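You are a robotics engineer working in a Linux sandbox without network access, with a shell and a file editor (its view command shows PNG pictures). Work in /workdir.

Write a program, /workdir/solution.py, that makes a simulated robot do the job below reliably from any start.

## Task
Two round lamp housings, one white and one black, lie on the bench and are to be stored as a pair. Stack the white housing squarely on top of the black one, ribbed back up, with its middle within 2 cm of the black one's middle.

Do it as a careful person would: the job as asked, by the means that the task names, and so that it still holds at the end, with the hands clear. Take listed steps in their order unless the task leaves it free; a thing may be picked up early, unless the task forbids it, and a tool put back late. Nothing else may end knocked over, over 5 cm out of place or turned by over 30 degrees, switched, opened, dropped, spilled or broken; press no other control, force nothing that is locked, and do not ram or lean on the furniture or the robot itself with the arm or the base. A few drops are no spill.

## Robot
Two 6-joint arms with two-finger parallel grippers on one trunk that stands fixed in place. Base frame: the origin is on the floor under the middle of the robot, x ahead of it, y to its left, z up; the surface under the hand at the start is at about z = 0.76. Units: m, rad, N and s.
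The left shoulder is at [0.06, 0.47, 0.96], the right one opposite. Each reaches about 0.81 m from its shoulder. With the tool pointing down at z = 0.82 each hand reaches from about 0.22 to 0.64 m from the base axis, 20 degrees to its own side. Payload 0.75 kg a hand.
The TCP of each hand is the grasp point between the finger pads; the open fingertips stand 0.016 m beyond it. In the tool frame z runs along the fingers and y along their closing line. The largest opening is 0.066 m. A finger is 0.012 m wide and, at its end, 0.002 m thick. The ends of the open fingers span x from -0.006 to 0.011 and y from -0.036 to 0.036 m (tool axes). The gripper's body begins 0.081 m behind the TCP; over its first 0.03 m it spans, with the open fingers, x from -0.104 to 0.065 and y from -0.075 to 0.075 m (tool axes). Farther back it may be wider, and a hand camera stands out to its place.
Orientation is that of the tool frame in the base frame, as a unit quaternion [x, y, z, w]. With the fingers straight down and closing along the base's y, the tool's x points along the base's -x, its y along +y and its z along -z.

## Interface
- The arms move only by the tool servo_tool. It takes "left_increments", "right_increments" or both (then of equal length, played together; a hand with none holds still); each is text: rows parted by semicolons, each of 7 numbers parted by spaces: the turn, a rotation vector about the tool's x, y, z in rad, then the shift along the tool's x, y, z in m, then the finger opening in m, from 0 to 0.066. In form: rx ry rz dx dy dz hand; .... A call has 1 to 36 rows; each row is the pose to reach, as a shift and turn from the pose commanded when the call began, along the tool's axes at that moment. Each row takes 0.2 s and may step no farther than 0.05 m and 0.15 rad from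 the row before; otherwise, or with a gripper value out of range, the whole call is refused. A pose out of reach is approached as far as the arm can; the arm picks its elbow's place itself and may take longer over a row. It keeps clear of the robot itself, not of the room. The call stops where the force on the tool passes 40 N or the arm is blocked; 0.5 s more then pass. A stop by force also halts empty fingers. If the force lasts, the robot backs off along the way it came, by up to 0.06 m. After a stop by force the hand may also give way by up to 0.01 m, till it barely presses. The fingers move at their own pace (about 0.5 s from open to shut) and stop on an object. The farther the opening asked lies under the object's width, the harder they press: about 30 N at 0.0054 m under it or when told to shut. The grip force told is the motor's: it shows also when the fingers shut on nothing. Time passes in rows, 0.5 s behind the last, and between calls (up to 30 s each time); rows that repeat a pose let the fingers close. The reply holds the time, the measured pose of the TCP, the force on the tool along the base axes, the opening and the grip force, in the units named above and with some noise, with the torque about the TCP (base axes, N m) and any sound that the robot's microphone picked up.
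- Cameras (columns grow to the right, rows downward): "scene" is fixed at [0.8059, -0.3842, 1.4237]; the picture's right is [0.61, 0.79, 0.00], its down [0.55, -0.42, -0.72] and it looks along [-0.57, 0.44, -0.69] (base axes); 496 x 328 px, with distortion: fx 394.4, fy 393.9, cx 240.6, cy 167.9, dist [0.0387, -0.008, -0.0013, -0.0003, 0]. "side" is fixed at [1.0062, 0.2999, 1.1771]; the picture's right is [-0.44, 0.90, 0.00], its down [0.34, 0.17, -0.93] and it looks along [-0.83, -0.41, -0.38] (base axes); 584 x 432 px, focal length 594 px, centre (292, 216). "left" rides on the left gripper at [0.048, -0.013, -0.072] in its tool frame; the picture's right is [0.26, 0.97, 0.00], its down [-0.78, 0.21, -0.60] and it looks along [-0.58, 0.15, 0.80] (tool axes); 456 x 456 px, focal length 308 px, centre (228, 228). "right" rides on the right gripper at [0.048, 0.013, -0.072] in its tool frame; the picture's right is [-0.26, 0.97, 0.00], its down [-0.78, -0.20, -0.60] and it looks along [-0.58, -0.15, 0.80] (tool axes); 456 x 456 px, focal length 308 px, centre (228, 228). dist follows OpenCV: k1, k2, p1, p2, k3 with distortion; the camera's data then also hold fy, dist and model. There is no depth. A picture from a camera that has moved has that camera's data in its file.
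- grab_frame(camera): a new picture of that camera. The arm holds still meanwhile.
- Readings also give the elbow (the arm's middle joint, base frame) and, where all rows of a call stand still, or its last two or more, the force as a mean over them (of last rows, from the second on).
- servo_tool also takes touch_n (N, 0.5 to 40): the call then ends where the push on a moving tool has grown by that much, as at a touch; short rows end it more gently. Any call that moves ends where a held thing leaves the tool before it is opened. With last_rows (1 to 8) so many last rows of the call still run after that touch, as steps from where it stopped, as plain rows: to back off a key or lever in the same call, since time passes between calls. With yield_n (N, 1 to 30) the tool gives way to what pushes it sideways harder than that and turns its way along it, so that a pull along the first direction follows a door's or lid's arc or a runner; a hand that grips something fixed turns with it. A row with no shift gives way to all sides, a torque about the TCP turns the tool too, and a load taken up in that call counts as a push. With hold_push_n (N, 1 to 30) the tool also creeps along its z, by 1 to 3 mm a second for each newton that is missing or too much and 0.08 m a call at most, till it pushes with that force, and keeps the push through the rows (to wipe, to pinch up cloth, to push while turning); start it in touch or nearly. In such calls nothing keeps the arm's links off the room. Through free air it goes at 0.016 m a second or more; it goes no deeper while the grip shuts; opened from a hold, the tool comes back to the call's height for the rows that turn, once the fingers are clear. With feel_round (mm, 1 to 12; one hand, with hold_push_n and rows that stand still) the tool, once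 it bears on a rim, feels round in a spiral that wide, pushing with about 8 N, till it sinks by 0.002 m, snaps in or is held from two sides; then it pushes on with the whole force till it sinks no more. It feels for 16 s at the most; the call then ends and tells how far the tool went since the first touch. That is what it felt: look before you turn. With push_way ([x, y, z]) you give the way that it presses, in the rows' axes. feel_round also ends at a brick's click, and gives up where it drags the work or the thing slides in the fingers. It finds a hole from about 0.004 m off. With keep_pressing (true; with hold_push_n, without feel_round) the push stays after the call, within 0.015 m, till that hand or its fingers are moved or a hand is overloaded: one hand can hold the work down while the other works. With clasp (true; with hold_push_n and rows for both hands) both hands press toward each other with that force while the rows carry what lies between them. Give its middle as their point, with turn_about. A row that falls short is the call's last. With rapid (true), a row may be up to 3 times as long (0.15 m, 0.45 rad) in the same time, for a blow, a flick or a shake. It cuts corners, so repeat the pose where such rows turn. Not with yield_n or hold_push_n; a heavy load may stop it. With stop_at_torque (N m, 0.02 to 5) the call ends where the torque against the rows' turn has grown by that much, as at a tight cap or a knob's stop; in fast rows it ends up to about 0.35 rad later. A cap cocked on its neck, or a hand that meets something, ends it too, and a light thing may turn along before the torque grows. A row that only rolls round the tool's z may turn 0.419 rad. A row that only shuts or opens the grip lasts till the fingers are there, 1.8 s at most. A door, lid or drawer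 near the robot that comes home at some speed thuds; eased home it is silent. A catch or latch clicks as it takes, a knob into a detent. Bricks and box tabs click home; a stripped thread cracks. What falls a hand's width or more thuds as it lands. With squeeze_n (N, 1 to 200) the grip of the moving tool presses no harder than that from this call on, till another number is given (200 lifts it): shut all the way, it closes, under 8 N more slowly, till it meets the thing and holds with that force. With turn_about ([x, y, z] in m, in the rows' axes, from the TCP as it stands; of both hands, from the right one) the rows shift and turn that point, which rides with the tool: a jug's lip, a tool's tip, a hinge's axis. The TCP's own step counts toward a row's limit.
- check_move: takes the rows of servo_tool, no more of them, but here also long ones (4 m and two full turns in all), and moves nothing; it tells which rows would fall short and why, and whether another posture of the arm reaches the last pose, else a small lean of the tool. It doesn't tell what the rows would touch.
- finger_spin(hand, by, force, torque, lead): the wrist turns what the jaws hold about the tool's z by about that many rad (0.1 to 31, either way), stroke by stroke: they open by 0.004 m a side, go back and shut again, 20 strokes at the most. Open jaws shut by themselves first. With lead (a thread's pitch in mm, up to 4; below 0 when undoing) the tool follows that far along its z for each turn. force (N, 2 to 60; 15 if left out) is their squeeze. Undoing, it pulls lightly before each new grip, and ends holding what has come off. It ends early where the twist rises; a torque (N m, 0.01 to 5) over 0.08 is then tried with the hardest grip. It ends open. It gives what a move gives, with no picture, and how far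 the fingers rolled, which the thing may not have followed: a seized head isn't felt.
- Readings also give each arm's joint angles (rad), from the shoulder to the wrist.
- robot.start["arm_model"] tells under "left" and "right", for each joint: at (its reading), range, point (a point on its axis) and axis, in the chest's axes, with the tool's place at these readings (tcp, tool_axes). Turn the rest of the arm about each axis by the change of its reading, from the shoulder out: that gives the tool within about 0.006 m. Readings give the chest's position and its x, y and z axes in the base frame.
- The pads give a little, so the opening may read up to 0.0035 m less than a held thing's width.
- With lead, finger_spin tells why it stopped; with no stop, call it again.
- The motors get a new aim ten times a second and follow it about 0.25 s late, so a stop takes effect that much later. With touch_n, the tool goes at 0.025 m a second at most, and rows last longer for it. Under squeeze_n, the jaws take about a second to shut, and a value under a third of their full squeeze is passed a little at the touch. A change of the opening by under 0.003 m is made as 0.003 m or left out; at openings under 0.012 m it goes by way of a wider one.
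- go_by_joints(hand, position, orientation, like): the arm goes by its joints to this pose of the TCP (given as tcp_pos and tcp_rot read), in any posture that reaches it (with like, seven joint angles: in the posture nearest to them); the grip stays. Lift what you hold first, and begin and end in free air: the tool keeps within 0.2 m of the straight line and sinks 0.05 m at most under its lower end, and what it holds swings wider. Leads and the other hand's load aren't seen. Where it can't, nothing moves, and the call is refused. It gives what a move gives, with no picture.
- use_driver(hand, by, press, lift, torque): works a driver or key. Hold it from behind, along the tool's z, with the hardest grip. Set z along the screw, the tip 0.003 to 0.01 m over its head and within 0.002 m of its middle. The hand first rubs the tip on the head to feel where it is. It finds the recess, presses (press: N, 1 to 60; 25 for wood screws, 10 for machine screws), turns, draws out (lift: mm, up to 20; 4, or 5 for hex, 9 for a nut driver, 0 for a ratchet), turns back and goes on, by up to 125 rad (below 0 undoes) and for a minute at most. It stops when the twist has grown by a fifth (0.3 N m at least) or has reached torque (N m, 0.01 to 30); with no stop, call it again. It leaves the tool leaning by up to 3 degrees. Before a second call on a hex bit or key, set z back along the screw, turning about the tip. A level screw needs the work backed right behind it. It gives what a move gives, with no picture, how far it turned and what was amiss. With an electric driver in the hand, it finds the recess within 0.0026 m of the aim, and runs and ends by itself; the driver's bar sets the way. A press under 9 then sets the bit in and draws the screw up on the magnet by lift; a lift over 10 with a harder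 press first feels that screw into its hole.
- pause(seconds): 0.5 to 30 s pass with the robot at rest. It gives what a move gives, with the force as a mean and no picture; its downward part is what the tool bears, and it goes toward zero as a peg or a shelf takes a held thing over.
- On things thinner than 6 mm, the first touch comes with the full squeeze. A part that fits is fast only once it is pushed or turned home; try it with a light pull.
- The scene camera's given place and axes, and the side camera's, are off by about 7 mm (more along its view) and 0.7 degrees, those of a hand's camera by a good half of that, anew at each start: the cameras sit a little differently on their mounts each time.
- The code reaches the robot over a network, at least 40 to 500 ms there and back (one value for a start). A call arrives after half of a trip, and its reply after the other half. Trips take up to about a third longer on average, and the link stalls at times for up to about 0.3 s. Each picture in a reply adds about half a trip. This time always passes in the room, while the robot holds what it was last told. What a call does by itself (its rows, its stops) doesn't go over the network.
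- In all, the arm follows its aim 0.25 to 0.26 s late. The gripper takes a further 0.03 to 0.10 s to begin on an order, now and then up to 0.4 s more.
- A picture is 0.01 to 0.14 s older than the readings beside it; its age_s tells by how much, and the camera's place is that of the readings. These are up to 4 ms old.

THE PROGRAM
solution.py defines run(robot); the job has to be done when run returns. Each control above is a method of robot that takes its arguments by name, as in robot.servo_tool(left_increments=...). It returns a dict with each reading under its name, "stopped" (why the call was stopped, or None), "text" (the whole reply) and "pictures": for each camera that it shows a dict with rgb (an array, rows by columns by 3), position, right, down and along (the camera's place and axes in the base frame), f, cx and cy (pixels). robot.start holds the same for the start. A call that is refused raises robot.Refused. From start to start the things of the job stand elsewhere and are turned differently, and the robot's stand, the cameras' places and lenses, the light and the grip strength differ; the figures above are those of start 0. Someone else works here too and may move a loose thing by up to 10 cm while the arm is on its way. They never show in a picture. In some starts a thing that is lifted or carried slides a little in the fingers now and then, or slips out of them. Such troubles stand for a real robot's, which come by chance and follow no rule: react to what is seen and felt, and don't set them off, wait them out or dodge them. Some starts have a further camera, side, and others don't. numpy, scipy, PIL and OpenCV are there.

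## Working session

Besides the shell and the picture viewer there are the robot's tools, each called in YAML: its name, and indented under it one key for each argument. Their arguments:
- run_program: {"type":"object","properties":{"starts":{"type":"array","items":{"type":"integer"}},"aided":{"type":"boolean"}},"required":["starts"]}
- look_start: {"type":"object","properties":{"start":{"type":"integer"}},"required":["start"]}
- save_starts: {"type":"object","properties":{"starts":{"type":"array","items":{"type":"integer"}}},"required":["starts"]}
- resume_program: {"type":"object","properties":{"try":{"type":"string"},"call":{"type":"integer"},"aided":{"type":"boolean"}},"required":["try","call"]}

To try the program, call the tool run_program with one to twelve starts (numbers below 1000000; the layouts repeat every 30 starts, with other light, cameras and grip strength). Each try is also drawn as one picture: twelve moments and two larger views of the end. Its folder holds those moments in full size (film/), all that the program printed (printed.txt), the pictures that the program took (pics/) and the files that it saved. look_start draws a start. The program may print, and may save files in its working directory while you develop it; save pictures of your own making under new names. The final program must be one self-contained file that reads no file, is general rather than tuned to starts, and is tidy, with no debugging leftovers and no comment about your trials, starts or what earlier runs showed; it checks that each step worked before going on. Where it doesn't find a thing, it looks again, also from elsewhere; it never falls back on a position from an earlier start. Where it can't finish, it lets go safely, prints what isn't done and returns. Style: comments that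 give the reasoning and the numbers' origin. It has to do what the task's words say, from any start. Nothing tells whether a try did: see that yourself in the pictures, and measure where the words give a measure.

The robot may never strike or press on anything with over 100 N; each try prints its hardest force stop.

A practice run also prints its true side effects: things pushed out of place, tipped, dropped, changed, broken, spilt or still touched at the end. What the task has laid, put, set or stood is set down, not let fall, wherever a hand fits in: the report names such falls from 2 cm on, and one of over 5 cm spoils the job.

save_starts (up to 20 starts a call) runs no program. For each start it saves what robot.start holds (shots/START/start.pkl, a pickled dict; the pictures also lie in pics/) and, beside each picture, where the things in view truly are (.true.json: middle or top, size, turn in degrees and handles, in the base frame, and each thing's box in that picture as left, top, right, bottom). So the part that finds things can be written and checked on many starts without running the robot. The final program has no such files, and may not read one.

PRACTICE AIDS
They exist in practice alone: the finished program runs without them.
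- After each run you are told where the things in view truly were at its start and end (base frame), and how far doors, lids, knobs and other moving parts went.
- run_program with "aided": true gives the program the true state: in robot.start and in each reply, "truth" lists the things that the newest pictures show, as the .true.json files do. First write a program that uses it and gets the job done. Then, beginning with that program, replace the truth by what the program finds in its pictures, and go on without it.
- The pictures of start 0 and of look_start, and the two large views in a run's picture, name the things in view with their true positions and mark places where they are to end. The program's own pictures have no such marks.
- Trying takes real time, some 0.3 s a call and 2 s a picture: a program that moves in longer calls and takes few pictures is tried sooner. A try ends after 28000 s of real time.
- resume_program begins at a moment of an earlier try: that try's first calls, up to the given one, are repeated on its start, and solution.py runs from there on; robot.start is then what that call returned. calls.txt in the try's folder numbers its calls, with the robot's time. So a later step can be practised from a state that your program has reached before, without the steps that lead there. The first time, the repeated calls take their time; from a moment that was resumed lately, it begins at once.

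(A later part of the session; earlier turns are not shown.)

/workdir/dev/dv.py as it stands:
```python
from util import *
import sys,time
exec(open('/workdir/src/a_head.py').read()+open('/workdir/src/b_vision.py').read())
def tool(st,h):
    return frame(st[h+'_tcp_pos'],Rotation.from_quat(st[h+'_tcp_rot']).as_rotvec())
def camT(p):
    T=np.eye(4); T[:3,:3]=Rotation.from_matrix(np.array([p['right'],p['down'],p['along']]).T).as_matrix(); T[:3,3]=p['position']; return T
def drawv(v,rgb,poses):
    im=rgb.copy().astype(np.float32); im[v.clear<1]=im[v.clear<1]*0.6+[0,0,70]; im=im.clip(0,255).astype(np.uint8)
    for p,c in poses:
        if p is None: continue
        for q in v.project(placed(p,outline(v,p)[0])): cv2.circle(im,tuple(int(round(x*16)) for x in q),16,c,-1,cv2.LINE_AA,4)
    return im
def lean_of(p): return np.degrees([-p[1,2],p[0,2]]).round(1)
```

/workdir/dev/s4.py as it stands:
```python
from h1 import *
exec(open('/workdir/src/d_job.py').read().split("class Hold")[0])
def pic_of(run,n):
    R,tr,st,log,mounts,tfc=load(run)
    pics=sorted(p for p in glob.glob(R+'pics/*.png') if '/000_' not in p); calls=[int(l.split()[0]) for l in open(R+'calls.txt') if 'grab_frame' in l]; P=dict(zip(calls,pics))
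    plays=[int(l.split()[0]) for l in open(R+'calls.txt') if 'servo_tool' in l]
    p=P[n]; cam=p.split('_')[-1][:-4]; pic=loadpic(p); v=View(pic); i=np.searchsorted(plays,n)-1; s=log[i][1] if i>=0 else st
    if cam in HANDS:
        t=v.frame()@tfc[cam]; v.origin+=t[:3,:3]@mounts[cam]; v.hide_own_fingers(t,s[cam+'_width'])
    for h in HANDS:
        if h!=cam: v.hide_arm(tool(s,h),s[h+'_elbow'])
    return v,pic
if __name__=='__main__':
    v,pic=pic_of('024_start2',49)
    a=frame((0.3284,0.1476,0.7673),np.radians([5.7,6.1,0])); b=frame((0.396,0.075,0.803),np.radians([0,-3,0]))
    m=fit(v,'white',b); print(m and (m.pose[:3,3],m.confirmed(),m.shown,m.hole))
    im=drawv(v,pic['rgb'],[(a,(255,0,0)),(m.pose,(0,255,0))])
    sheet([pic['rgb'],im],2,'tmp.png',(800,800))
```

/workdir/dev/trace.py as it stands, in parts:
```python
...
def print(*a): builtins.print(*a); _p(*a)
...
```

View /workdir/runs/030_start306/film.png

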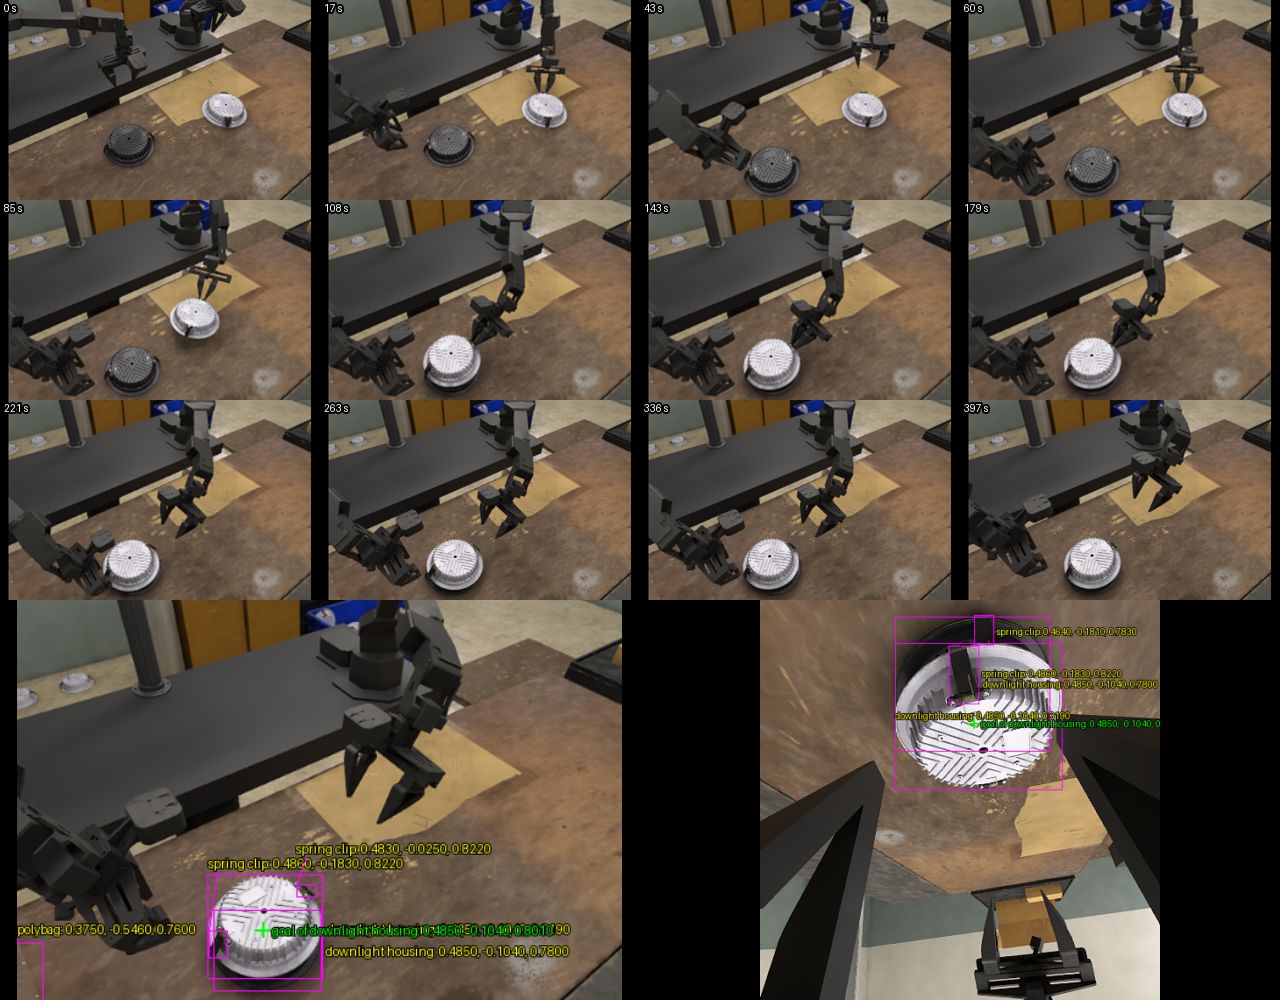

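run_program:
  starts: [322,323,324,325,326,327,328,329,340,341]

```text
start 322: the program ran to its end; ended at 157 s after 115 calls; force stops 0; side effects: none; picture: runs/031_start322/film.png
truly, at the start (base frame, m): downlight housing middle [0.568, 0.172, 0.781], turned 140.0 degrees; downlight housing middle [0.433, -0.193, 0.78], turned 138.0 degrees; spring clip middle [0.374, -0.14, 0.783], turned to -0.0 degrees (shut 0.0, open 145.0); spring clip middle [0.508, 0.223, 0.785], turned to -0.0 degrees (shut 0.0, open 145.0); spring clip middle [0.492, -0.246, 0.783], turned to -0.0 degrees (shut 0.0, open 145.0); spring clip middle [0.629, 0.121, 0.783], turned to -0.0 degrees (shut 0.0, open 145.0)
truly, at the end (base frame, m): downlight housing middle [0.434, -0.193, 0.819], turned 110.0 degrees; downlight housing middle [0.433, -0.193, 0.78], turned 138.0 degrees; spring clip middle [0.461, -0.267, 0.822], turned to -0.0 degrees (shut 0.0, open 145.0); spring clip middle [0.407, -0.118, 0.822], turned to -0.0 degrees (shut 0.0, open 145.0); spring clip middle [0.492, -0.246, 0.783], turned to -0.0 degrees (shut 0.0, open 145.0); spring clip middle [0.374, -0.14, 0.783], turned to -0.0 degrees (shut 0.0, open 145.0); polybag middle [0.475, -0.696, 0.76]
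truly, parts that move: spring clip turns from 0 (shut) to 145 (open) degrees: -0 at the start, -0 to -0 on the way, -0 at the end; spring clip turns from 0 (shut) to 145 (open) degrees: -0 at the start, -0 to -0 on the way, -0 at the end; spring clip turns from 0 (shut) to 145 (open) degrees: -0 at the start, -0 to -0 on the way, -0 at the end; spring clip turns from 0 (shut) to 145 (open) degrees: -0 at the start, -0 to -0 on the way, -0 at the end; spring clip turns from 0 (shut) to 145 (open) degrees: 0.8 at the start, 0.8 to 0.8 on the way, 0.8 at the end; spring clip turns from 0 (shut) to 145 (open) degrees: -0 at the start, -0 to -0 on the way, -0 at the end; spring clip turns from 0 (shut) to 145 (open) degrees: -0 at the start, -0 to -0 on the way, -0 at the end; spring clip turns from 0 (shut) to 145 (open) degrees: -0 at the start, -0 to -0 on the way, -0 at the end
The left hand carries the white housing beside the black one.
The right hand carries the white housing onto the black one.
Done: the white housing lies on the black one, 1 mm off its middle and 0 degrees off level.

start 323: the program ran to its end; ended at 177 s after 104 calls; force stops 0; side effects: none; picture: runs/031_start323/film.png
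truly, at the start (base frame, m): downlight housing middle [0.518, 0.172, 0.781], turned 140.0 degrees; downlight housing middle [0.469, -0.138, 0.78], turned -67.0 degrees; spring clip middle [0.458, 0.223, 0.785], turned to -0.0 degrees (shut 0.0, open 145.0); spring clip middle [0.579, 0.121, 0.783], turned to -0.0 degrees (shut 0.0, open 145.0); spring clip middle [0.438, -0.065, 0.783], turned to -0.0 degrees (shut 0.0, open 145.0); spring clip middle [0.5, -0.211, 0.783], turned to -0.0 degrees (shut 0.0, open 145.0)
truly, at the end (base frame, m): downlight housing middle [0.469, -0.139, 0.819], turned 90.0 degrees; downlight housing middle [0.469, -0.138, 0.78], turned -67.0 degrees; spring clip middle [0.469, -0.218, 0.822], turned to -0.0 degrees (shut 0.0, open 145.0); spring clip middle [0.469, -0.06, 0.822], turned to -0.0 degrees (shut 0.0, open 145.0); spring clip middle [0.5, -0.211, 0.783], turned to -0.0 degrees (shut 0.0, open 145.0); spring clip middle [0.438, -0.065, 0.783], turned to -0.0 degrees (shut 0.0, open 145.0)
truly, parts that move: spring clip turns from 0 (shut) to 145 (open) degrees: -0 at the start, -0 to -0 on the way, -0 at the end; spring clip turns from 0 (shut) to 145 (open) degrees: -0 at the start, -0 to -0 on the way, -0 at the end; spring clip turns from 0 (shut) to 145 (open) degrees: -0 at the start, -0 to -0 on the way, -0 at the end; spring clip turns from 0 (shut) to 145 (open) degrees: -0 at the start, -0 to -0 on the way, -0 at the end; spring clip turns from 0 (shut) to 145 (open) degrees: -0 at the start, -0 to -0 on the way, -0 at the end; spring clip turns from 0 (shut) to 145 (open) degrees: -0 at the start, -0 to -0 on the way, -0 at the end; spring clip turns from 0 (shut) to 145 (open) degrees: 0 at the start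, 0 to 0 on the way, -0 at the end; spring clip turns from 0 (shut) to 145 (open) degrees: -0 at the start, -0 to -0 on the way, -0 at the end
The left hand carries the white housing beside the black one.
The right hand carries the white housing onto the black one.
Done: the white housing lies on the black one, 1 mm off its middle and 1 degrees off level.

start 324: the program ran to its end; ended at 97 s after 59 calls; force stops 0; side effects: none; picture: runs/031_start324/film.png
truly, at the start (base frame, m): downlight housing middle [0.468, 0.222, 0.781], turned 140.0 degrees; downlight housing middle [0.401, -0.054, 0.781], turned -65.0 degrees; spring clip middle [0.408, 0.273, 0.785], turned to -0.0 degrees (shut 0.0, open 145.0); spring clip middle [0.367, 0.018, 0.784], turned to -0.0 degrees (shut 0.0, open 145.0); spring clip middle [0.435, -0.126, 0.783], turned to -0.0 degrees (shut 0.0, open 145.0); spring clip middle [0.529, 0.171, 0.783], turned to -0.0 degrees (shut 0.0, open 145.0)
truly, at the end (base frame, m): downlight housing middle [0.401, -0.055, 0.82], turned 139.0 degrees; downlight housing middle [0.401, -0.054, 0.781], turned -65.0 degrees; spring clip middle [0.341, -0.004, 0.823], turned to -0.0 degrees (shut 0.0, open 145.0); spring clip middle [0.461, -0.107, 0.823], turned to -0.0 degrees (shut 0.0, open 145.0); spring clip middle [0.367, 0.018, 0.784], turned to -0.0 degrees (shut 0.0, open 145.0); spring clip middle [0.435, -0.126, 0.783], turned to -0.0 degrees (shut 0.0, open 145.0)
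truly, parts that move: spring clip turns from 0 (shut) to 145 (open) degrees: -0 at the start, -0 to -0 on the way, -0 at the end; spring clip turns from 0 (shut) to 145 (open) degrees: -0 at the start, -0 to -0 on the way, -0 at the end; spring clip turns from 0 (shut) to 145 (open) degrees: -0 at the start, -0 to -0 on the way, -0 at the end; spring clip turns from 0 (shut) to 145 (open) degrees: -0 at the start, -0 to -0 on the way, -0 at the end; spring clip turns from 0 (shut) to 145 (open) degrees: -0 at the start, -0 to -0 on the way, -0 at the end; spring clip turns from 0 (shut) to 145 (open) degrees: -0 at the start, -0 to -0 on the way, -0 at the end; spring clip turns from 0 (shut) to 145 (open) degrees: 0.2 at the start, 0.2 to 0.2 on the way, 0.2 at the end; spring clip turns from 0 (shut) to 145 (open) degrees: -0 at the start, -0 to -0 on the way, -0 at the end
The left hand carries the white housing onto the black one.
Done: the white housing lies on the black one, 0 mm off its middle and 1 degrees off level.

start 325: the program ran to its end; ended at 159 s after 109 calls; force stops 0; side effects: none; picture: runs/031_start325/film.png
truly, at the start (base frame, m): downlight housing middle [0.468, 0.122, 0.781], turned 140.0 degrees; downlight housing middle [0.369, -0.191, 0.78], turned -32.0 degrees; spring clip middle [0.436, -0.233, 0.783], turned to -0.0 degrees (shut 0.0, open 145.0); spring clip middle [0.302, -0.149, 0.783], turned to -0.0 degrees (shut 0.0, open 145.0); spring clip middle [0.408, 0.173, 0.785], turned to -0.0 degrees (shut 0.0, open 145.0); spring clip middle [0.529, 0.071, 0.783], turned to -0.0 degrees (shut 0.0, open 145.0)
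truly, at the end (base frame, m): downlight housing middle [0.369, -0.191, 0.819], turned 122.0 degrees; downlight housing middle [0.369, -0.191, 0.78], turned -32.0 degrees; spring clip middle [0.411, -0.258, 0.822], turned to -0.0 degrees (shut 0.0, open 145.0); spring clip middle [0.327, -0.123, 0.822], turned to -0.0 degrees (shut 0.0, open 145.0); spring clip middle [0.436, -0.233, 0.783], turned to -0.0 degrees (shut 0.0, open 145.0); spring clip middle [0.302, -0.149, 0.783], turned to -0.0 degrees (shut 0.0, open 145.0)
truly, parts that move: spring clip turns from 0 (shut) to 145 (open) degrees: -0 at the start, -0 to -0 on the way, -0 at the end; spring clip turns from 0 (shut) to 145 (open) degrees: -0 at the start, -0 to -0 on the way, -0 at the end; spring clip turns from 0 (shut) to 145 (open) degrees: -0 at the start, -0 to -0 on the way, -0 at the end; spring clip turns from 0 (shut) to 145 (open) degrees: -0 at the start, -0 to -0 on the way, -0 at the end; spring clip turns from 0 (shut) to 145 (open) degrees: -0 at the start, -0 to -0 on the way, -0 at the end; spring clip turns from 0 (shut) to 145 (open) degrees: -0 at the start, -0 to -0 on the way, -0 at the end; spring clip turns from 0 (shut) to 145 (open) degrees: -0 at the start, -0 to -0 on the way, -0 at the end; spring clip turns from 0 (shut) to 145 (open) degrees: -0 at the start, -0 to -0 on the way, -0 at the end
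The left hand carries the white housing beside the black one.
The right hand carries the white housing onto the black one.
Done: the white housing lies on the black one, 1 mm off its middle and 0 degrees off level.

start 326: the program ran to its end; ended at 153 s after 95 calls; force stops 0; side effects: none; picture: runs/031_start326/film.png
truly, at the start (base frame, m): downlight housing middle [0.518, 0.172, 0.781], turned 140.0 degrees; downlight housing middle [0.456, -0.131, 0.78], turned 14.0 degrees; spring clip middle [0.458, 0.223, 0.785], turned to -0.0 degrees (shut 0.0, open 145.0); spring clip middle [0.379, -0.15, 0.783], turned to -0.0 degrees (shut 0.0, open 145.0); spring clip middle [0.579, 0.121, 0.783], turned to -0.0 degrees (shut 0.0, open 145.0); spring clip middle [0.533, -0.112, 0.783], turned to -0.0 degrees (shut 0.0, open 145.0)
truly, at the end (base frame, m): downlight housing middle [0.457, -0.131, 0.819], turned 128.0 degrees; downlight housing middle [0.456, -0.131, 0.78], turned 14.0 degrees; spring clip middle [0.408, -0.069, 0.822], turned to -0.0 degrees (shut 0.0, open 145.0); spring clip middle [0.506, -0.194, 0.822], turned to -0.0 degrees (shut 0.0, open 145.0); spring clip middle [0.379, -0.15, 0.783], turned to -0.0 degrees (shut 0.0, open 145.0); spring clip middle [0.533, -0.112, 0.783], turned to -0.0 degrees (shut 0.0, open 145.0)
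truly, parts that move: spring clip turns from 0 (shut) to 145 (open) degrees: -0 at the start, -0 to -0 on the way, -0 at the end; spring clip turns from 0 (shut) to 145 (open) degrees: -0 at the start, -0 to -0 on the way, -0 at the end; spring clip turns from 0 (shut) to 145 (open) degrees: -0 at the start, -0 to -0 on the way, -0 at the end; spring clip turns from 0 (shut) to 145 (open) degrees: -0 at the start, -0 to -0 on the way, -0 at the end; spring clip turns from 0 (shut) to 145 (open) degrees: -0 at the start, -0 to -0 on the way, -0 at the end; spring clip turns from 0 (shut) to 145 (open) degrees: -0 at the start, -0 to -0 on the way, -0 at the end; spring clip turns from 0 (shut) to 145 (open) degrees: -0 at the start, -0 to -0 on the way, -0 at the end; spring clip turns from 0 (shut) to 145 (open) degrees: 0 at the start, 0 to 0 on the way, 0 at the end
The left hand carries the white housing onto the black one.
Done: the white housing lies on the black one, 1 mm off its middle and 0 degrees off level.

start 327: the program ran to its end; ended at 321 s after 182 calls; force stops 0; side effects: none; picture: runs/031_start327/film.png
truly, at the start (base frame, m): downlight housing middle [0.518, 0.172, 0.781], turned 140.0 degrees; downlight housing middle [0.465, -0.154, 0.78], turned 129.0 degrees; spring clip middle [0.415, -0.092, 0.783], turned to -0.0 degrees (shut 0.0, open 145.0); spring clip middle [0.514, -0.216, 0.783], turned to -0.0 degrees (shut 0.0, open 145.0); spring clip middle [0.458, 0.223, 0.785], turned to -0.0 degrees (shut 0.0, open 145.0); spring clip middle [0.579, 0.121, 0.783], turned to -0.0 degrees (shut 0.0, open 145.0)
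truly, at the end (base frame, m): downlight housing middle [0.465, -0.155, 0.819], turned 85.0 degrees; downlight housing middle [0.464, -0.155, 0.78], turned 129.0 degrees; spring clip middle [0.458, -0.233, 0.822], turned to -0.0 degrees (shut 0.0, open 145.0); spring clip middle [0.472, -0.076, 0.822], turned to -0.0 degrees (shut 0.0, open 145.0); spring clip middle [0.514, -0.217, 0.783], turned to -0.0 degrees (shut 0.0, open 145.0); spring clip middle [0.414, -0.093, 0.783], turned to -0.0 degrees (shut 0.0, open 145.0)
truly, parts that move: spring clip turns from 0 (shut) to 145 (open) degrees: -0 at the start, -0 to -0 on the way, -0 at the end; spring clip turns from 0 (shut) to 145 (open) degrees: -0 at the start, -0 to -0 on the way, -0 at the end; spring clip turns from 0 (shut) to 145 (open) degrees: -0 at the start, -0 to -0 on the way, -0 at the end; spring clip turns from 0 (shut) to 145 (open) degrees: -0 at the start, -0 to -0 on the way, -0 at the end; spring clip turns from 0 (shut) to 145 (open) degrees: -0 at the start, -0 to -0 on the way, -0 at the end; spring clip turns from 0 (shut) to 145 (open) degrees: -0 at the start, -0 to -0 on the way, -0 at the end; spring clip turns from 0 (shut) to 145 (open) degrees: 1.2 at the start, 1.2 to 1.2 on the way, 1.2 at the end; spring clip turns from 0 (shut) to 145 (open) degrees: -0 at the start, -0 to -0 on the way, -0 at the end
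The left hand carries the white housing beside the black one.
The right hand carries the white housing onto the black one.
Seating it again, as it lies on the black one 12 mm off its middle and 8 degrees off level.
The right hand carries the white housing onto the black one.
Done: the white housing lies on the black one, 0 mm off its middle and 1 degrees off level.

start 328: the program ran to its end; ended at 264 s after 201 calls; force stops 0; side effects: none; picture: runs/031_start328/film.png
truly, at the start (base frame, m): downlight housing middle [0.518, 0.172, 0.781], turned 140.0 degrees; downlight housing middle [0.411, -0.229, 0.78], turned -18.0 degrees; spring clip middle [0.335, -0.205, 0.783], turned to -0.0 degrees (shut 0.0, open 145.0); spring clip middle [0.486, -0.253, 0.783], turned to -0.0 degrees (shut 0.0, open 145.0); spring clip middle [0.458, 0.223, 0.785], turned to -0.0 degrees (shut 0.0, open 145.0); spring clip middle [0.579, 0.121, 0.783], turned to -0.0 degrees (shut 0.0, open 145.0)
truly, at the end (base frame, m): downlight housing middle [0.411, -0.229, 0.819], turned 119.0 degrees; downlight housing middle [0.41, -0.229, 0.78], turned -18.0 degrees; spring clip middle [0.449, -0.299, 0.822], turned to -0.0 degrees (shut 0.0, open 145.0); spring clip middle [0.372, -0.16, 0.823], turned to -0.0 degrees (shut 0.0, open 145.0); spring clip middle [0.486, -0.253, 0.783], turned to -0.0 degrees (shut 0.0, open 145.0); spring clip middle [0.335, -0.205, 0.783], turned to -0.0 degrees (shut 0.0, open 145.0); polybag middle [0.425, -0.696, 0.76]; polybag middle [0.73, -0.676, 0.76]
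truly, parts that move: spring clip turns from 0 (shut) to 145 (open) degrees: -0 at the start, -0 to -0 on the way, -0 at the end; spring clip turns from 0 (shut) to 145 (open) degrees: -0 at the start, -0 to -0 on the way, -0 at the end; spring clip turns from 0 (shut) to 145 (open) degrees: -0 at the start, -0 to -0 on the way, -0 at the end; spring clip turns from 0 (shut) to 145 (open) degrees: -0 at the start, -0 to -0 on the way, -0 at the end; spring clip turns from 0 (shut) to 145 (open) degrees: -0 at the start, -0 to -0 on the way, -0 at the end; spring clip turns from 0 (shut) to 145 (open) degrees: -0 at the start, -0 to -0 on the way, -0 at the end; spring clip turns from 0 (shut) to 145 (open) degrees: 0.9 at the start, 0.9 to 0.9 on the way, 0.9 at the end; spring clip turns from 0 (shut) to 145 (open) degrees: -0 at the start, -0 to -0 on the way, -0 at the end
The left hand carries the white housing beside the black one.
The right hand carries the white housing onto the black one.
Looking again, as a move did not run to its end: stopped in row 6 (right hand): the held thing left the tool; the commanded pose is now the measured one.
The right hand carries the white housing onto the black one.
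Seating it again, as it lies on the black one 6 mm off its middle and 4 degrees off level.
The right hand carries the white housing onto the black one.
Done: the white housing lies on the black one, 1 mm off its middle and 0 degrees off level.

start 329: the program ran to its end; ended at 163 s after 122 calls; force stops 0; side effects: none; picture: runs/031_start329/film.png
truly, at the start (base frame, m): downlight housing middle [0.518, 0.272, 0.781], turned 140.0 degrees; downlight housing middle [0.392, -0.111, 0.78], turned 78.0 degrees; spring clip middle [0.408, -0.033, 0.783], turned to -0.0 degrees (shut 0.0, open 145.0); spring clip middle [0.458, 0.323, 0.785], turned to -0.0 degrees (shut 0.0, open 145.0); spring clip middle [0.376, -0.189, 0.783], turned to -0.0 degrees (shut 0.0, open 145.0); spring clip middle [0.579, 0.221, 0.783], turned to -0.0 degrees (shut 0.0, open 145.0)
truly, at the end (base frame, m): downlight housing middle [0.401, -0.205, 0.819], turned 118.0 degrees; downlight housing middle [0.401, -0.204, 0.78], turned 80.0 degrees; spring clip middle [0.439, -0.275, 0.822], turned to -0.0 degrees (shut 0.0, open 145.0); spring clip middle [0.363, -0.135, 0.822], turned to -0.0 degrees (shut 0.0, open 145.0); spring clip middle [0.388, -0.283, 0.783], turned to -0.0 degrees (shut 0.0, open 145.0); spring clip middle [0.414, -0.126, 0.783], turned to -0.0 degrees (shut 0.0, open 145.0); polybag middle [0.425, -0.596, 0.76]; polybag middle [0.73, -0.576, 0.76]
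truly, parts that move: spring clip turns from 0 (shut) to 145 (open) degrees: -0 at the start, -0 to -0 on the way, -0 at the end; spring clip turns from 0 (shut) to 145 (open) degrees: -0 at the start, -0 to -0 on the way, -0 at the end; spring clip turns from 0 (shut) to 145 (open) degrees: -0 at the start, -0 to -0 on the way, -0 at the end; spring clip turns from 0 (shut) to 145 (open) degrees: -0 at the start, -0 to -0 on the way, -0 at the end; spring clip turns from 0 (shut) to 145 (open) degrees: -0 at the start, -0 to -0 on the way, -0 at the end; spring clip turns from 0 (shut) to 145 (open) degrees: -0 at the start, -0 to -0 on the way, -0 at the end; spring clip turns from 0 (shut) to 145 (open) degrees: -0 at the start, -0 to -0 on the way, -0 at the end; spring clip turns from 0 (shut) to 145 (open) degrees: -0 at the start, -0 to -0 on the way, -0 at the end
The left hand carries the white housing onto the black one.
Looking again, as the black housing is not where it was.
The left hand carries the white housing beside the black one.
The right hand carries the white housing onto the black one.
Done: the white housing lies on the black one, 1 mm off its middle and 1 degrees off level.

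start 340: the program ran to its end; ended at 168 s after 114 calls; force stops 0; side effects: none; picture: runs/031_start340/film.png
truly, at the start (base frame, m): downlight housing middle [0.518, 0.372, 0.781], turned 140.0 degrees; downlight housing middle [0.352, -0.061, 0.78], turned -156.0 degrees; spring clip middle [0.458, 0.423, 0.785], turned to -0.0 degrees (shut 0.0, open 145.0); spring clip middle [0.279, -0.093, 0.783], turned to -0.0 degrees (shut 0.0, open 145.0); spring clip middle [0.425, -0.029, 0.783], turned to -0.0 degrees (shut 0.0, open 145.0); spring clip middle [0.579, 0.321, 0.783], turned to -0.0 degrees (shut 0.0, open 145.0)
truly, at the end (base frame, m): downlight housing middle [0.353, -0.06, 0.819], turned 141.0 degrees; downlight housing middle [0.352, -0.061, 0.78], turned -156.0 degrees; spring clip middle [0.292, -0.011, 0.822], turned to -0.0 degrees (shut 0.0, open 145.0); spring clip middle [0.415, -0.11, 0.822], turned to -0.0 degrees (shut 0.0, open 145.0); spring clip middle [0.279, -0.093, 0.783], turned to -0.0 degrees (shut 0.0, open 145.0); spring clip middle [0.425, -0.029, 0.783], turned to -0.0 degrees (shut 0.0, open 145.0); polybag middle [0.425, -0.496, 0.76]; polybag middle [0.73, -0.476, 0.76]
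truly, parts that move: spring clip turns from 0 (shut) to 145 (open) degrees: -0 at the start, -0 to -0 on the way, -0 at the end; spring clip turns from 0 (shut) to 145 (open) degrees: -0 at the start, -0 to -0 on the way, -0 at the end; spring clip turns from 0 (shut) to 145 (open) degrees: -0 at the start, -0 to -0 on the way, -0 at the end; spring clip turns from 0 (shut) to 145 (open) degrees: -0 at the start, -0 to -0 on the way, -0 at the end; spring clip turns from 0 (shut) to 145 (open) degrees: -0 at the start, -0 to -0 on the way, -0 at the end; spring clip turns from 0 (shut) to 145 (open) degrees: -0 at the start, -0 to -0 on the way, -0 at the end; spring clip turns from 0 (shut) to 145 (open) degrees: 0.7 at the start, 0.7 to 0.7 on the way, 0.7 at the end; spring clip turns from 0 (shut) to 145 (open) degrees: -0 at the start, -0 to -0 on the way, -0 at the end
The left hand carries the white housing onto the black one.
Setting it down, as the white housing has swung down in the fingers.
The left hand carries the white housing onto the black one.
Done: the white housing lies on the black one, 1 mm off its middle and 0 degrees off level.

start 341: the program ran to its end; ended at 96 s after 80 calls; force stops 0; side effects: none; picture: runs/031_start341/film.png
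truly, at the start (base frame, m): downlight housing middle [0.518, 0.172, 0.781], turned 140.0 degrees; downlight housing middle [0.458, -0.191, 0.78], turned -145.0 degrees; spring clip middle [0.393, -0.237, 0.783], turned to -0.0 degrees (shut 0.0, open 145.0); spring clip middle [0.523, -0.146, 0.783], turned to -0.0 degrees (shut 0.0, open 145.0); spring clip middle [0.458, 0.223, 0.785], turned to -0.0 degrees (shut 0.0, open 145.0); spring clip middle [0.579, 0.121, 0.783], turned to -0.0 degrees (shut 0.0, open 145.0)
truly, at the end (base frame, m): downlight housing middle [0.518, 0.172, 0.781], turned 140.0 degrees; downlight housing middle [0.458, -0.191, 0.78], turned -145.0 degrees; spring clip middle [0.458, 0.223, 0.785], turned to -0.0 degrees (shut 0.0, open 145.0); spring clip middle [0.393, -0.237, 0.783], turned to -0.0 degrees (shut 0.0, open 145.0); spring clip middle [0.579, 0.121, 0.783], turned to -0.0 degrees (shut 0.0, open 145.0); spring clip middle [0.523, -0.146, 0.783], turned to -0.0 degrees (shut 0.0, open 145.0); polybag middle [0.425, -0.696, 0.76]; polybag middle [0.73, -0.676, 0.76]
truly, parts that move: spring clip turns from 0 (shut) to 145 (open) degrees: -0 at the start, -0 to -0 on the way, -0 at the end; spring clip turns from 0 (shut) to 145 (open) degrees: -0 at the start, -0 to -0 on the way, -0 at the end; spring clip turns from 0 (shut) to 145 (open) degrees: -0 at the start, -0 to -0 on the way, -0 at the end; spring clip turns from 0 (shut) to 145 (open) degrees: -0 at the start, -0 to -0 on the way, -0 at the end
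The left hand carries the white housing beside the black one.
Looking again, as the white housing is not where it was.
The left hand carries the white housing beside the black one.
Looking again, as the white housing is not where it was.
The left hand carries the white housing beside the black one.
Looking again, as the white housing is not where it was.
The left hand carries the white housing beside the black one.
Looking again, as the white housing is not where it was.
The left hand carries the white housing beside the black one.
Looking again, as the white housing is not where it was.
The left hand carries the white housing beside the black one.
Looking again, as the white housing is not where it was.
The left hand carries the white housing beside the black one.
Looking again, as the white housing is not where it was.
The left hand carries the white housing beside the black one.
Looking again, as the white housing is not where it was.
The left hand carries the white housing beside the black one.
Looking again, as the white housing is not where it was.
The left hand carries the white housing beside the black one.
Looking again, as the white housing is not where it was.
The left hand carries the white housing beside the black one.
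Looking again, as the white housing is not where it was.
The left hand carries the white housing beside the black one.
Looking again, as the white housing is not where it was.
Not done: the white housing is not seen on the black one within 2 cm of its middle.
```

View /workdir/runs/031_start341/film.png

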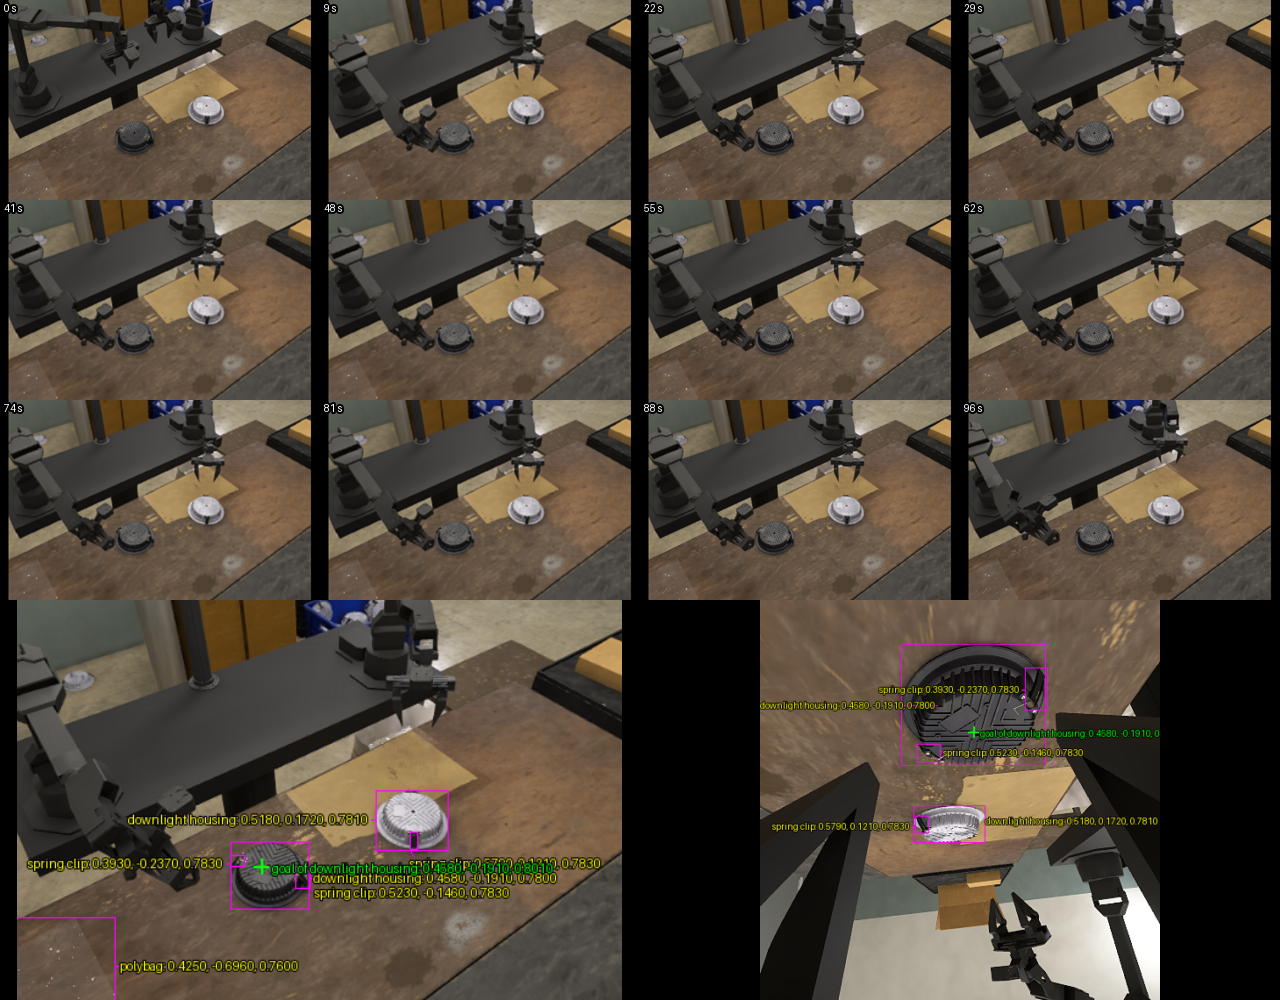

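```bash
cd /workdir; ls runs/031_start341/pics | grep png | tr '\n' ' '; cat dev/s5.py | head -50; cat runs/031_start341/pics/000_left.json | head -c 900
```

```text
000_left.png 000_right.png 000_scene.png 000_side.png 001_left.png 002_right.png 003_scene.png 004_side.png 008_left.png 009_left.png 010_right.png 011_scene.png 012_side.png 016_left.png 017_left.png 018_right.png 019_scene.png 020_side.png 022_left.png 023_left.png 024_right.png 026_scene.png 027_side.png 029_left.png 030_left.png 032_right.png 033_scene.png 034_side.png 036_left.png 037_left.png 038_right.png 040_scene.png 041_side.png 043_left.png 044_left.png 045_right.png 047_scene.png 048_side.png 050_left.png 051_left.png 052_right.png 054_scene.png 055_side.png 057_left.png 058_left.png 059_right.png 061_scene.png 062_side.png 064_left.png 065_left.png 066_right.png 068_scene.png 069_side.png 071_left.png 072_left.png 074_right.png 075_scene.png 076_side.png 078_left.png 079_left.png 080_right.png 082_scene.png 083_side.png 085_left.png 086_left.png 087_right.png 089_scene.png 090_side.png from s4 import *
run=sys.argv[1]; ims=[]
tr=open('/workdir/runs/%s/trace.txt'%run).read()
for n in map(int,sys.argv[2:]):
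    v,pic=pic_of(run,n); P=[]
    for col,c in (('white',(255,0,0)),('black',(0,255,0))):
        M=re.findall(r'fit \w+#%d %s \[(.*?)\] lean \[(.*?)\] yaw (-?\d+) (\d+)'%(n,col),tr)
        if M:
            m=max(M,key=lambda m:int(m[3])); P.append((frame(np.array(m[0].split(),float),[*np.radians(np.array(m[1].split(),float)),0]),c))
    ims.append(drawv(v,pic['rgb'],P))
sheet(ims,2,'tmp.png')
{"position": [0.2266, 0.0845, 1.1485], "right": [-0.2542, 0.9671, 0.0097], "down": [0.7794, 0.1988, 0.5941], "along": [0.5727, 0.1586, -0.8044], "f": 308.0, "cx": 228.0, "cy": 228.0, "age_s": 0.086}
```

```bash
cd /workdir && cat dev/s4.py; python3 - <<'EOF'
from PIL import Image, ImageDraw
d='/workdir/runs/031_start341/pics/'
n=['001_left','008_left','016_left','002_right','010_right','011_scene']
W=Image.new('RGB',(3*500,2*460))
for i,k in enumerate(n):
    im=Image.open(d+k+'.png').convert('RGB'); ImageDraw.Draw(im).text((4,4),k,fill=(255,255,0))
    W.paste(im,((i%3)*500,(i//3)*460))
W.save('/workdir/dev/m.png')
EOF
```

```text
from h1 import *
exec(open('/workdir/src/d_job.py').read().split("class Hold")[0])
def pic_of(run,n):
    R,tr,st,log,mounts,tfc=load(run)
    pics=sorted(p for p in glob.glob(R+'pics/*.png') if '/000_' not in p); calls=[int(l.split()[0]) for l in open(R+'calls.txt') if 'grab_frame' in l]; P=dict(zip(calls,pics))
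    plays=[int(l.split()[0]) for l in open(R+'calls.txt') if 'servo_tool' in l]
    p=P[n]; cam=p.split('_')[-1][:-4]; pic=loadpic(p); v=View(pic); i=np.searchsorted(plays,n)-1; s=log[i][1] if i>=0 else st
    if cam in HANDS:
        t=v.frame()@tfc[cam]; v.origin+=t[:3,:3]@mounts[cam]; v.hide_own_fingers(t,s[cam+'_width'])
    for h in HANDS:
        if h!=cam: v.hide_arm(tool(s,h),s[h+'_elbow'])
    return v,pic
if __name__=='__main__':
    v,pic=pic_of('024_start2',49)
    a=frame((0.3284,0.1476,0.7673),np.radians([5.7,6.1,0])); b=frame((0.396,0.075,0.803),np.radians([0,-3,0]))
    m=fit(v,'white',b); print(m and (m.pose[:3,3],m.confirmed(),m.shown,m.hole))
    im=drawv(v,pic['rgb'],[(a,(255,0,0)),(m.pose,(0,255,0))])
    sheet([pic['rgb'],im],2,'tmp.png',(800,800))
```

View /workdir/dev/m.png

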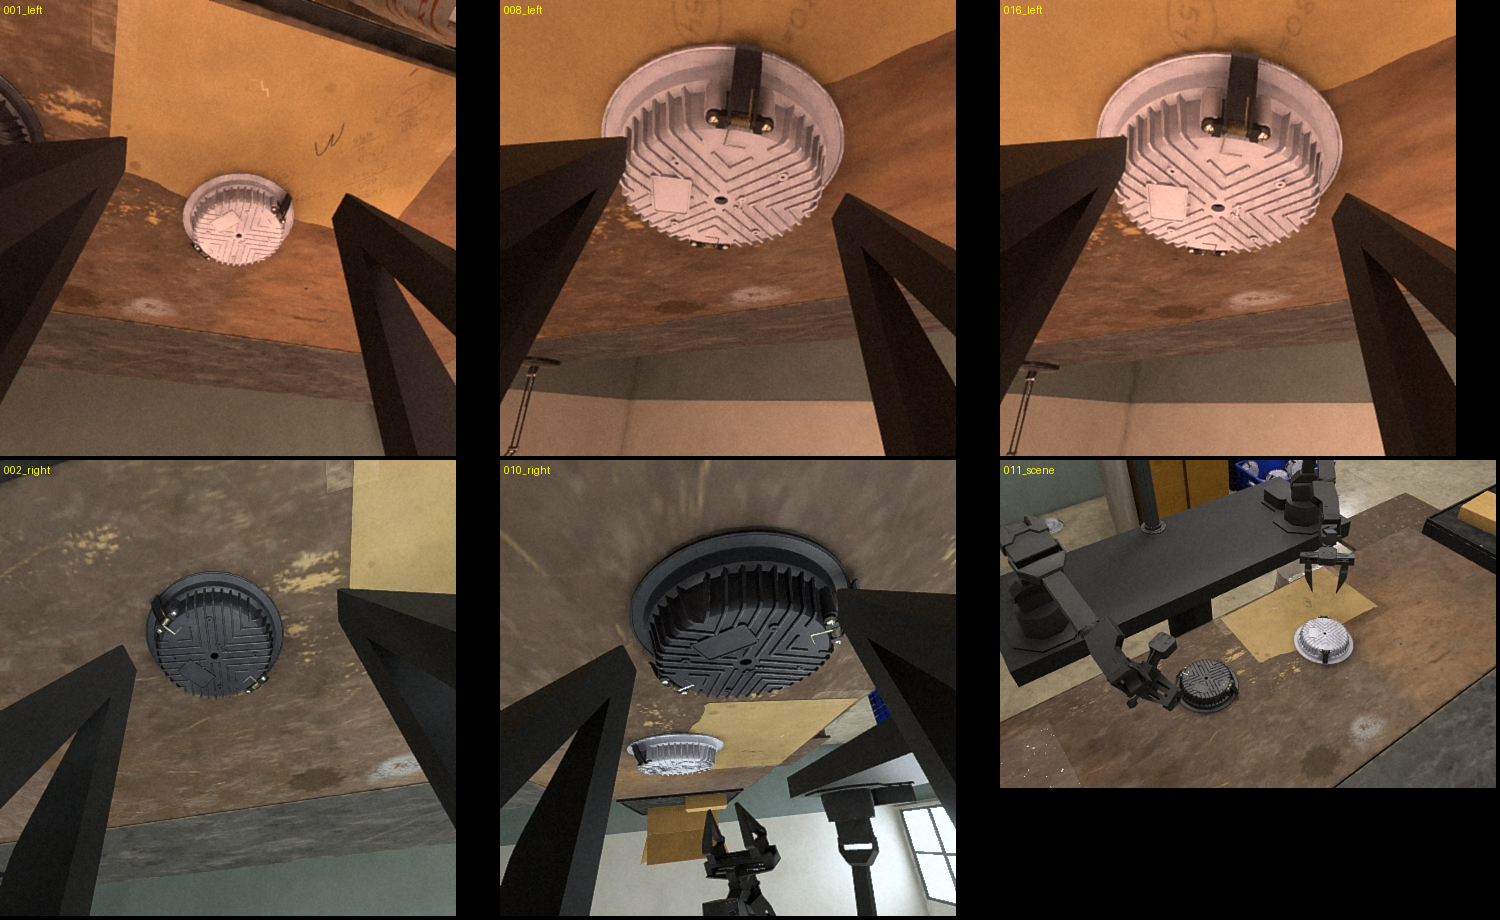

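```bash
cd /workdir && cat dev/h1.py; ls dev; ls shots | wc -l; ls shots/3 shots/3/pics; cat shots/3/pics/000_left.true.json | head -c 1200; python3 - <<'EOF'
import numpy as np
from PIL import Image
d='/workdir/runs/031_start341/pics/'
for k,pts in (('008_left',dict(white=(170,193),card=(60,40),bench=(380,150),finger=(40,190),finger2=(400,300))),('010_right',dict(black=(228,180),white=(178,302),bench=(100,40),card=(250,260),finger=(60,270)))):
    im=np.asarray(Image.open(d+k+'.png').convert('RGB')).astype(float)+4
    for n,(u,v) in pts.items():
        m=im[v-4:v+5,u-4:u+5].mean((0,1)); print(k,n,m.round(),'tint %.2f'%np.log(m[0]/m[2]))
EOF
```

```text
from dv import *
import re,os
def load(run):
    R='/workdir/runs/%s/'%run
    tr=open(R+'trace.txt').read()
    st,log=pickle.load(open(R+'log.pkl','rb'))
    mounts={}
    for m in re.finditer(r'mount (\w+) \(array\(\[(.*?)\]\)',tr): mounts[m.group(1)]=np.array([float(x) for x in m.group(2).split(',')])
    tfc={h:np.linalg.inv(View(loadpic(R+'pics/000_%s.png'%h)).frame())@tool(st,h) for h in HANDS}
    return R,tr,st,log,mounts,tfc
def held(run):
    """(name, picture, hand, tool, opening, pose in trace)"""
    R,tr,st,log,mounts,tfc=load(run)
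    pics=sorted(p for p in glob.glob(R+'pics/*.png') if '/000_' not in p); calls=[int(l.split()[0]) for l in open(R+'calls.txt') if 'grab_frame' in l]; assert len(pics)==len(calls); P=dict(zip(calls,pics))
    L=tr.split('\n'); w={}; last=None; out=[]
    for l in L:
        for m in re.finditer(r'([lr]) \[[^\]]*\] w([\d.]+)',l): w[m.group(1)]=float(m.group(2))
        m=re.match(r'  see_white \[(.*?)\] lean \[(.*?)\] yaw (-?\d+)',l)
        m=re.match(r'  fit (left|right)#(\d+) white (None from )?\[(.*?)\] lean \[(.*?)\] yaw (-?\d+)',l)
        if m and w.get(m.group(1)[0],1)<0.02:
            h=m.group(1); n=int(m.group(2)); p=P[n]
            if not os.path.exists(p) or (out and out[-1][0]==p): continue
            pos=[float(x) for x in m.group(4).split()]; ln=np.radians([float(x) for x in m.group(5).split()])
            pose=frame(pos,[*ln,0])@spin(np.radians(float(m.group(6))))
            pic=loadpic(p); t=View(pic).frame()@tfc[h]
            out.append((p,pic,h,t,w[h[0]],pose,mounts[h]))
    return out
def mkview(e):
    p,pic,h,t,w,pose,mount=e
    v=View(pic); v.origin+=t[:3,:3]@mount; v.hide_own_fingers(t,w); return v
if __name__=='__main__':
    ims=[]
    for run in sys.argv[1:]:
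        E=held(run); print(run,len(E)); ref=None
        for i,e in enumerate(E):
            if i==0 or e[2]!=E[i-1][2]: g=np.linalg.inv(e[3])@e[5]; ref=None
            v=mkview(e); m=fit(v,'white',e[3]@g)
            if m is None: print(e[0][-14:],None); continue
            s=np.linalg.inv(e[3])@m.pose
            if ref is None: ref=s
            d=increment(ref,s); print(e[0][-14:],(d[3:]*1000).round(1),np.degrees(d[:2]).round(1),m.confirmed(),m.shown,m.hole is not None)
            if i in (2,len(E)-1): ims.append(drawv(v,e[1]['rgb'],[(m.pose,(255,0,0))]))
    sheet(ims,3,'tmp.png')
base.py
ds.pkl
ds.py
dv.py
e1.py
e2.py
e3.py
e4.py
e5.py
exp1.py
exp2.py
exp3.py
f1.py
f2.py
f3.py
f4.py
f5.py
f6.py
f7.py
final_v1.py
final_v2.py
fits.pkl
h1.py
h2.py
h3.py
h4.py
hands.png
lay.py
lib2.py
m.png
m214.png
mk.sh
p1.py
p2.py
p3.py
rels.pkl
rows.pkl
rows2.pkl
s1.py
s10.py
s2.py
s3.py
s4.py
s5.py
s6.py
s7.py
s7.txt
s8.py
s9.py
scenes.png
sides.png
sum.sh
t1.py
t2.py
t3.py
t4.py
t5.py
t6.py
t7.py
t8.py
t9.py
tidy.py
tmp.png
tr.py
trace.py
util.py
v1.py
v2.py
v3.py
v4.py
v5.py
v6.py
vis.py
zoom.png
zoom.py
30
shots/3:
pics
start.pkl

shots/3/pics:
000_left.json
000_left.png
000_left.true.json
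000_right.json
000_right.png
000_right.true.json
000_scene.json
000_scene.png
000_scene.true.json
000_side.json
000_side.png
000_side.true.json
{"time_s": 0.0, "things": [{"name": "downlight housing", "centre": [0.518, 0.222, 0.781], "size": [0.172, 0.172, 0.04], "yaw": 140.0, "tilt": 1, "foot_top_z": [0.76, 0.803], "box": [0, 0, 163, 177]}, {"name": "downlight housing", "centre": [0.464, -0.082, 0.78], "size": [0.172, 0.172, 0.04], "yaw": -59.0, "tilt": 0, "foot_top_z": [0.76, 0.8]}, {"name": "spring clip", "centre": [0.458, 0.273, 0.785], "handles": [[0.454, 0.276, 0.778]], "moves": "turns", "axis": [0.64, 0.77, -0.01], "pivot": [0.467, 0.265, 0.798], "now": -0.0, "shut_open": [0.0, 145.0], "box": [89, 2, 142, 50]}, {"name": "spring clip", "centre": [0.423, -0.014, 0.783], "handles": [[0.421, -0.011, 0.777]], "moves": "turns", "axis": [0.86, 0.52, 0.0], "pivot": [0.429, -0.024, 0.797], "now": -0.0, "shut_open": [0.0, 145.0]}, {"name": "spring clip", "centre": [0.505, -0.15, 0.783], "handles": [[0.507, -0.153, 0.777]], "moves": "turns", "axis": [-0.86, -0.52, 0.0], "pivot": [0.499, -0.14, 0.797], "now": -0.0, "shut_open": [0.0, 145.0]}, {"name": "spring clip", "centre": [0.579, 0.171, 0.783], "handles": [[0.582, 0.168, 0.777]], "moves": "turns", "axis": [-0.64, -0.77, 0.01], "pivot": [0.57, 0.179, 0.797], "now": -0.0, "sh008_left white [233. 179. 161.] tint 0.37
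008_left card [174. 112.  63.] tint 1.01
008_left bench [127.  77.  48.] tint 0.96
008_left finger [34. 23. 17.] tint 0.66
008_left finger2 [27. 16. 11.] tint 0.91
010_right black [77. 79. 82.] tint -0.06
010_right white [190. 195. 205.] tint -0.07
010_right bench [96. 82. 68.] tint 0.35
010_right card [182. 159. 113.] tint 0.48
010_right finger [30. 30. 29.] tint 0.06
```

save_starts:
  starts: [341,1000,1001,1002,1003,1004,1005,1006,1007,1008,1009,1010,1011,1012,1013,1014,1015,1016,1017,1018]

```text
shots/341: start.pkl, pics/000_scene.true.json, pics/000_right.true.json, pics/000_left.true.json, pics/000_side.true.json
shots/1000: start.pkl, pics/000_scene.true.json, pics/000_right.true.json, pics/000_left.true.json, pics/000_side.true.json
shots/1001: start.pkl, pics/000_scene.true.json, pics/000_right.true.json, pics/000_left.true.json, pics/000_side.true.json
shots/1002: start.pkl, pics/000_scene.true.json, pics/000_right.true.json, pics/000_left.true.json, pics/000_side.true.json
shots/1003: start.pkl, pics/000_scene.true.json, pics/000_right.true.json, pics/000_left.true.json, pics/000_side.true.json
shots/1004: start.pkl, pics/000_scene.true.json, pics/000_right.true.json, pics/000_left.true.json, pics/000_side.true.json
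shots/1005: start.pkl, pics/000_scene.true.json, pics/000_right.true.json, pics/000_left.true.json, pics/000_side.true.json
shots/1006: start.pkl, pics/000_scene.true.json, pics/000_right.true.json, pics/000_left.true.json, pics/000_side.true.json
shots/1007: start.pkl, pics/000_scene.true.json, pics/000_right.true.json, pics/000_left.true.json, pics/000_side.true.json
shots/1008: start.pkl, pics/000_scene.true.json, pics/000_right.true.json, pics/000_left.true.json, pics/000_side.true.json
shots/1009: start.pkl, pics/000_scene.true.json, pics/000_right.true.json, pics/000_left.true.json, pics/000_side.true.json
shots/1010: start.pkl, pics/000_scene.true.json, pics/000_right.true.json, pics/000_left.true.json, pics/000_side.true.json
shots/1011: start.pkl, pics/000_scene.true.json, pics/000_right.true.json, pics/000_left.true.json, pics/000_side.true.json
shots/1012: start.pkl, pics/000_scene.true.json, pics/000_right.true.json, pics/000_left.true.json, pics/000_side.true.json
shots/1013: start.pkl, pics/000_scene.true.json, pics/000_right.true.json, pics/000_left.true.json, pics/000_side.true.json
shots/1014: start.pkl, pics/000_scene.true.json, pics/000_right.true.json, pics/000_left.true.json, pics/000_side.true.json
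shots/1015: start.pkl, pics/000_scene.true.json, pics/000_right.true.json, pics/000_left.true.json, pics/000_side.true.json
shots/1016: start.pkl, pics/000_scene.true.json, pics/000_right.true.json, pics/000_left.true.json, pics/000_side.true.json
shots/1017: start.pkl, pics/000_scene.true.json, pics/000_right.true.json, pics/000_left.true.json, pics/000_side.true.json
shots/1018: start.pkl, pics/000_scene.true.json, pics/000_right.true.json, pics/000_left.true.json, pics/000_side.true.json
```

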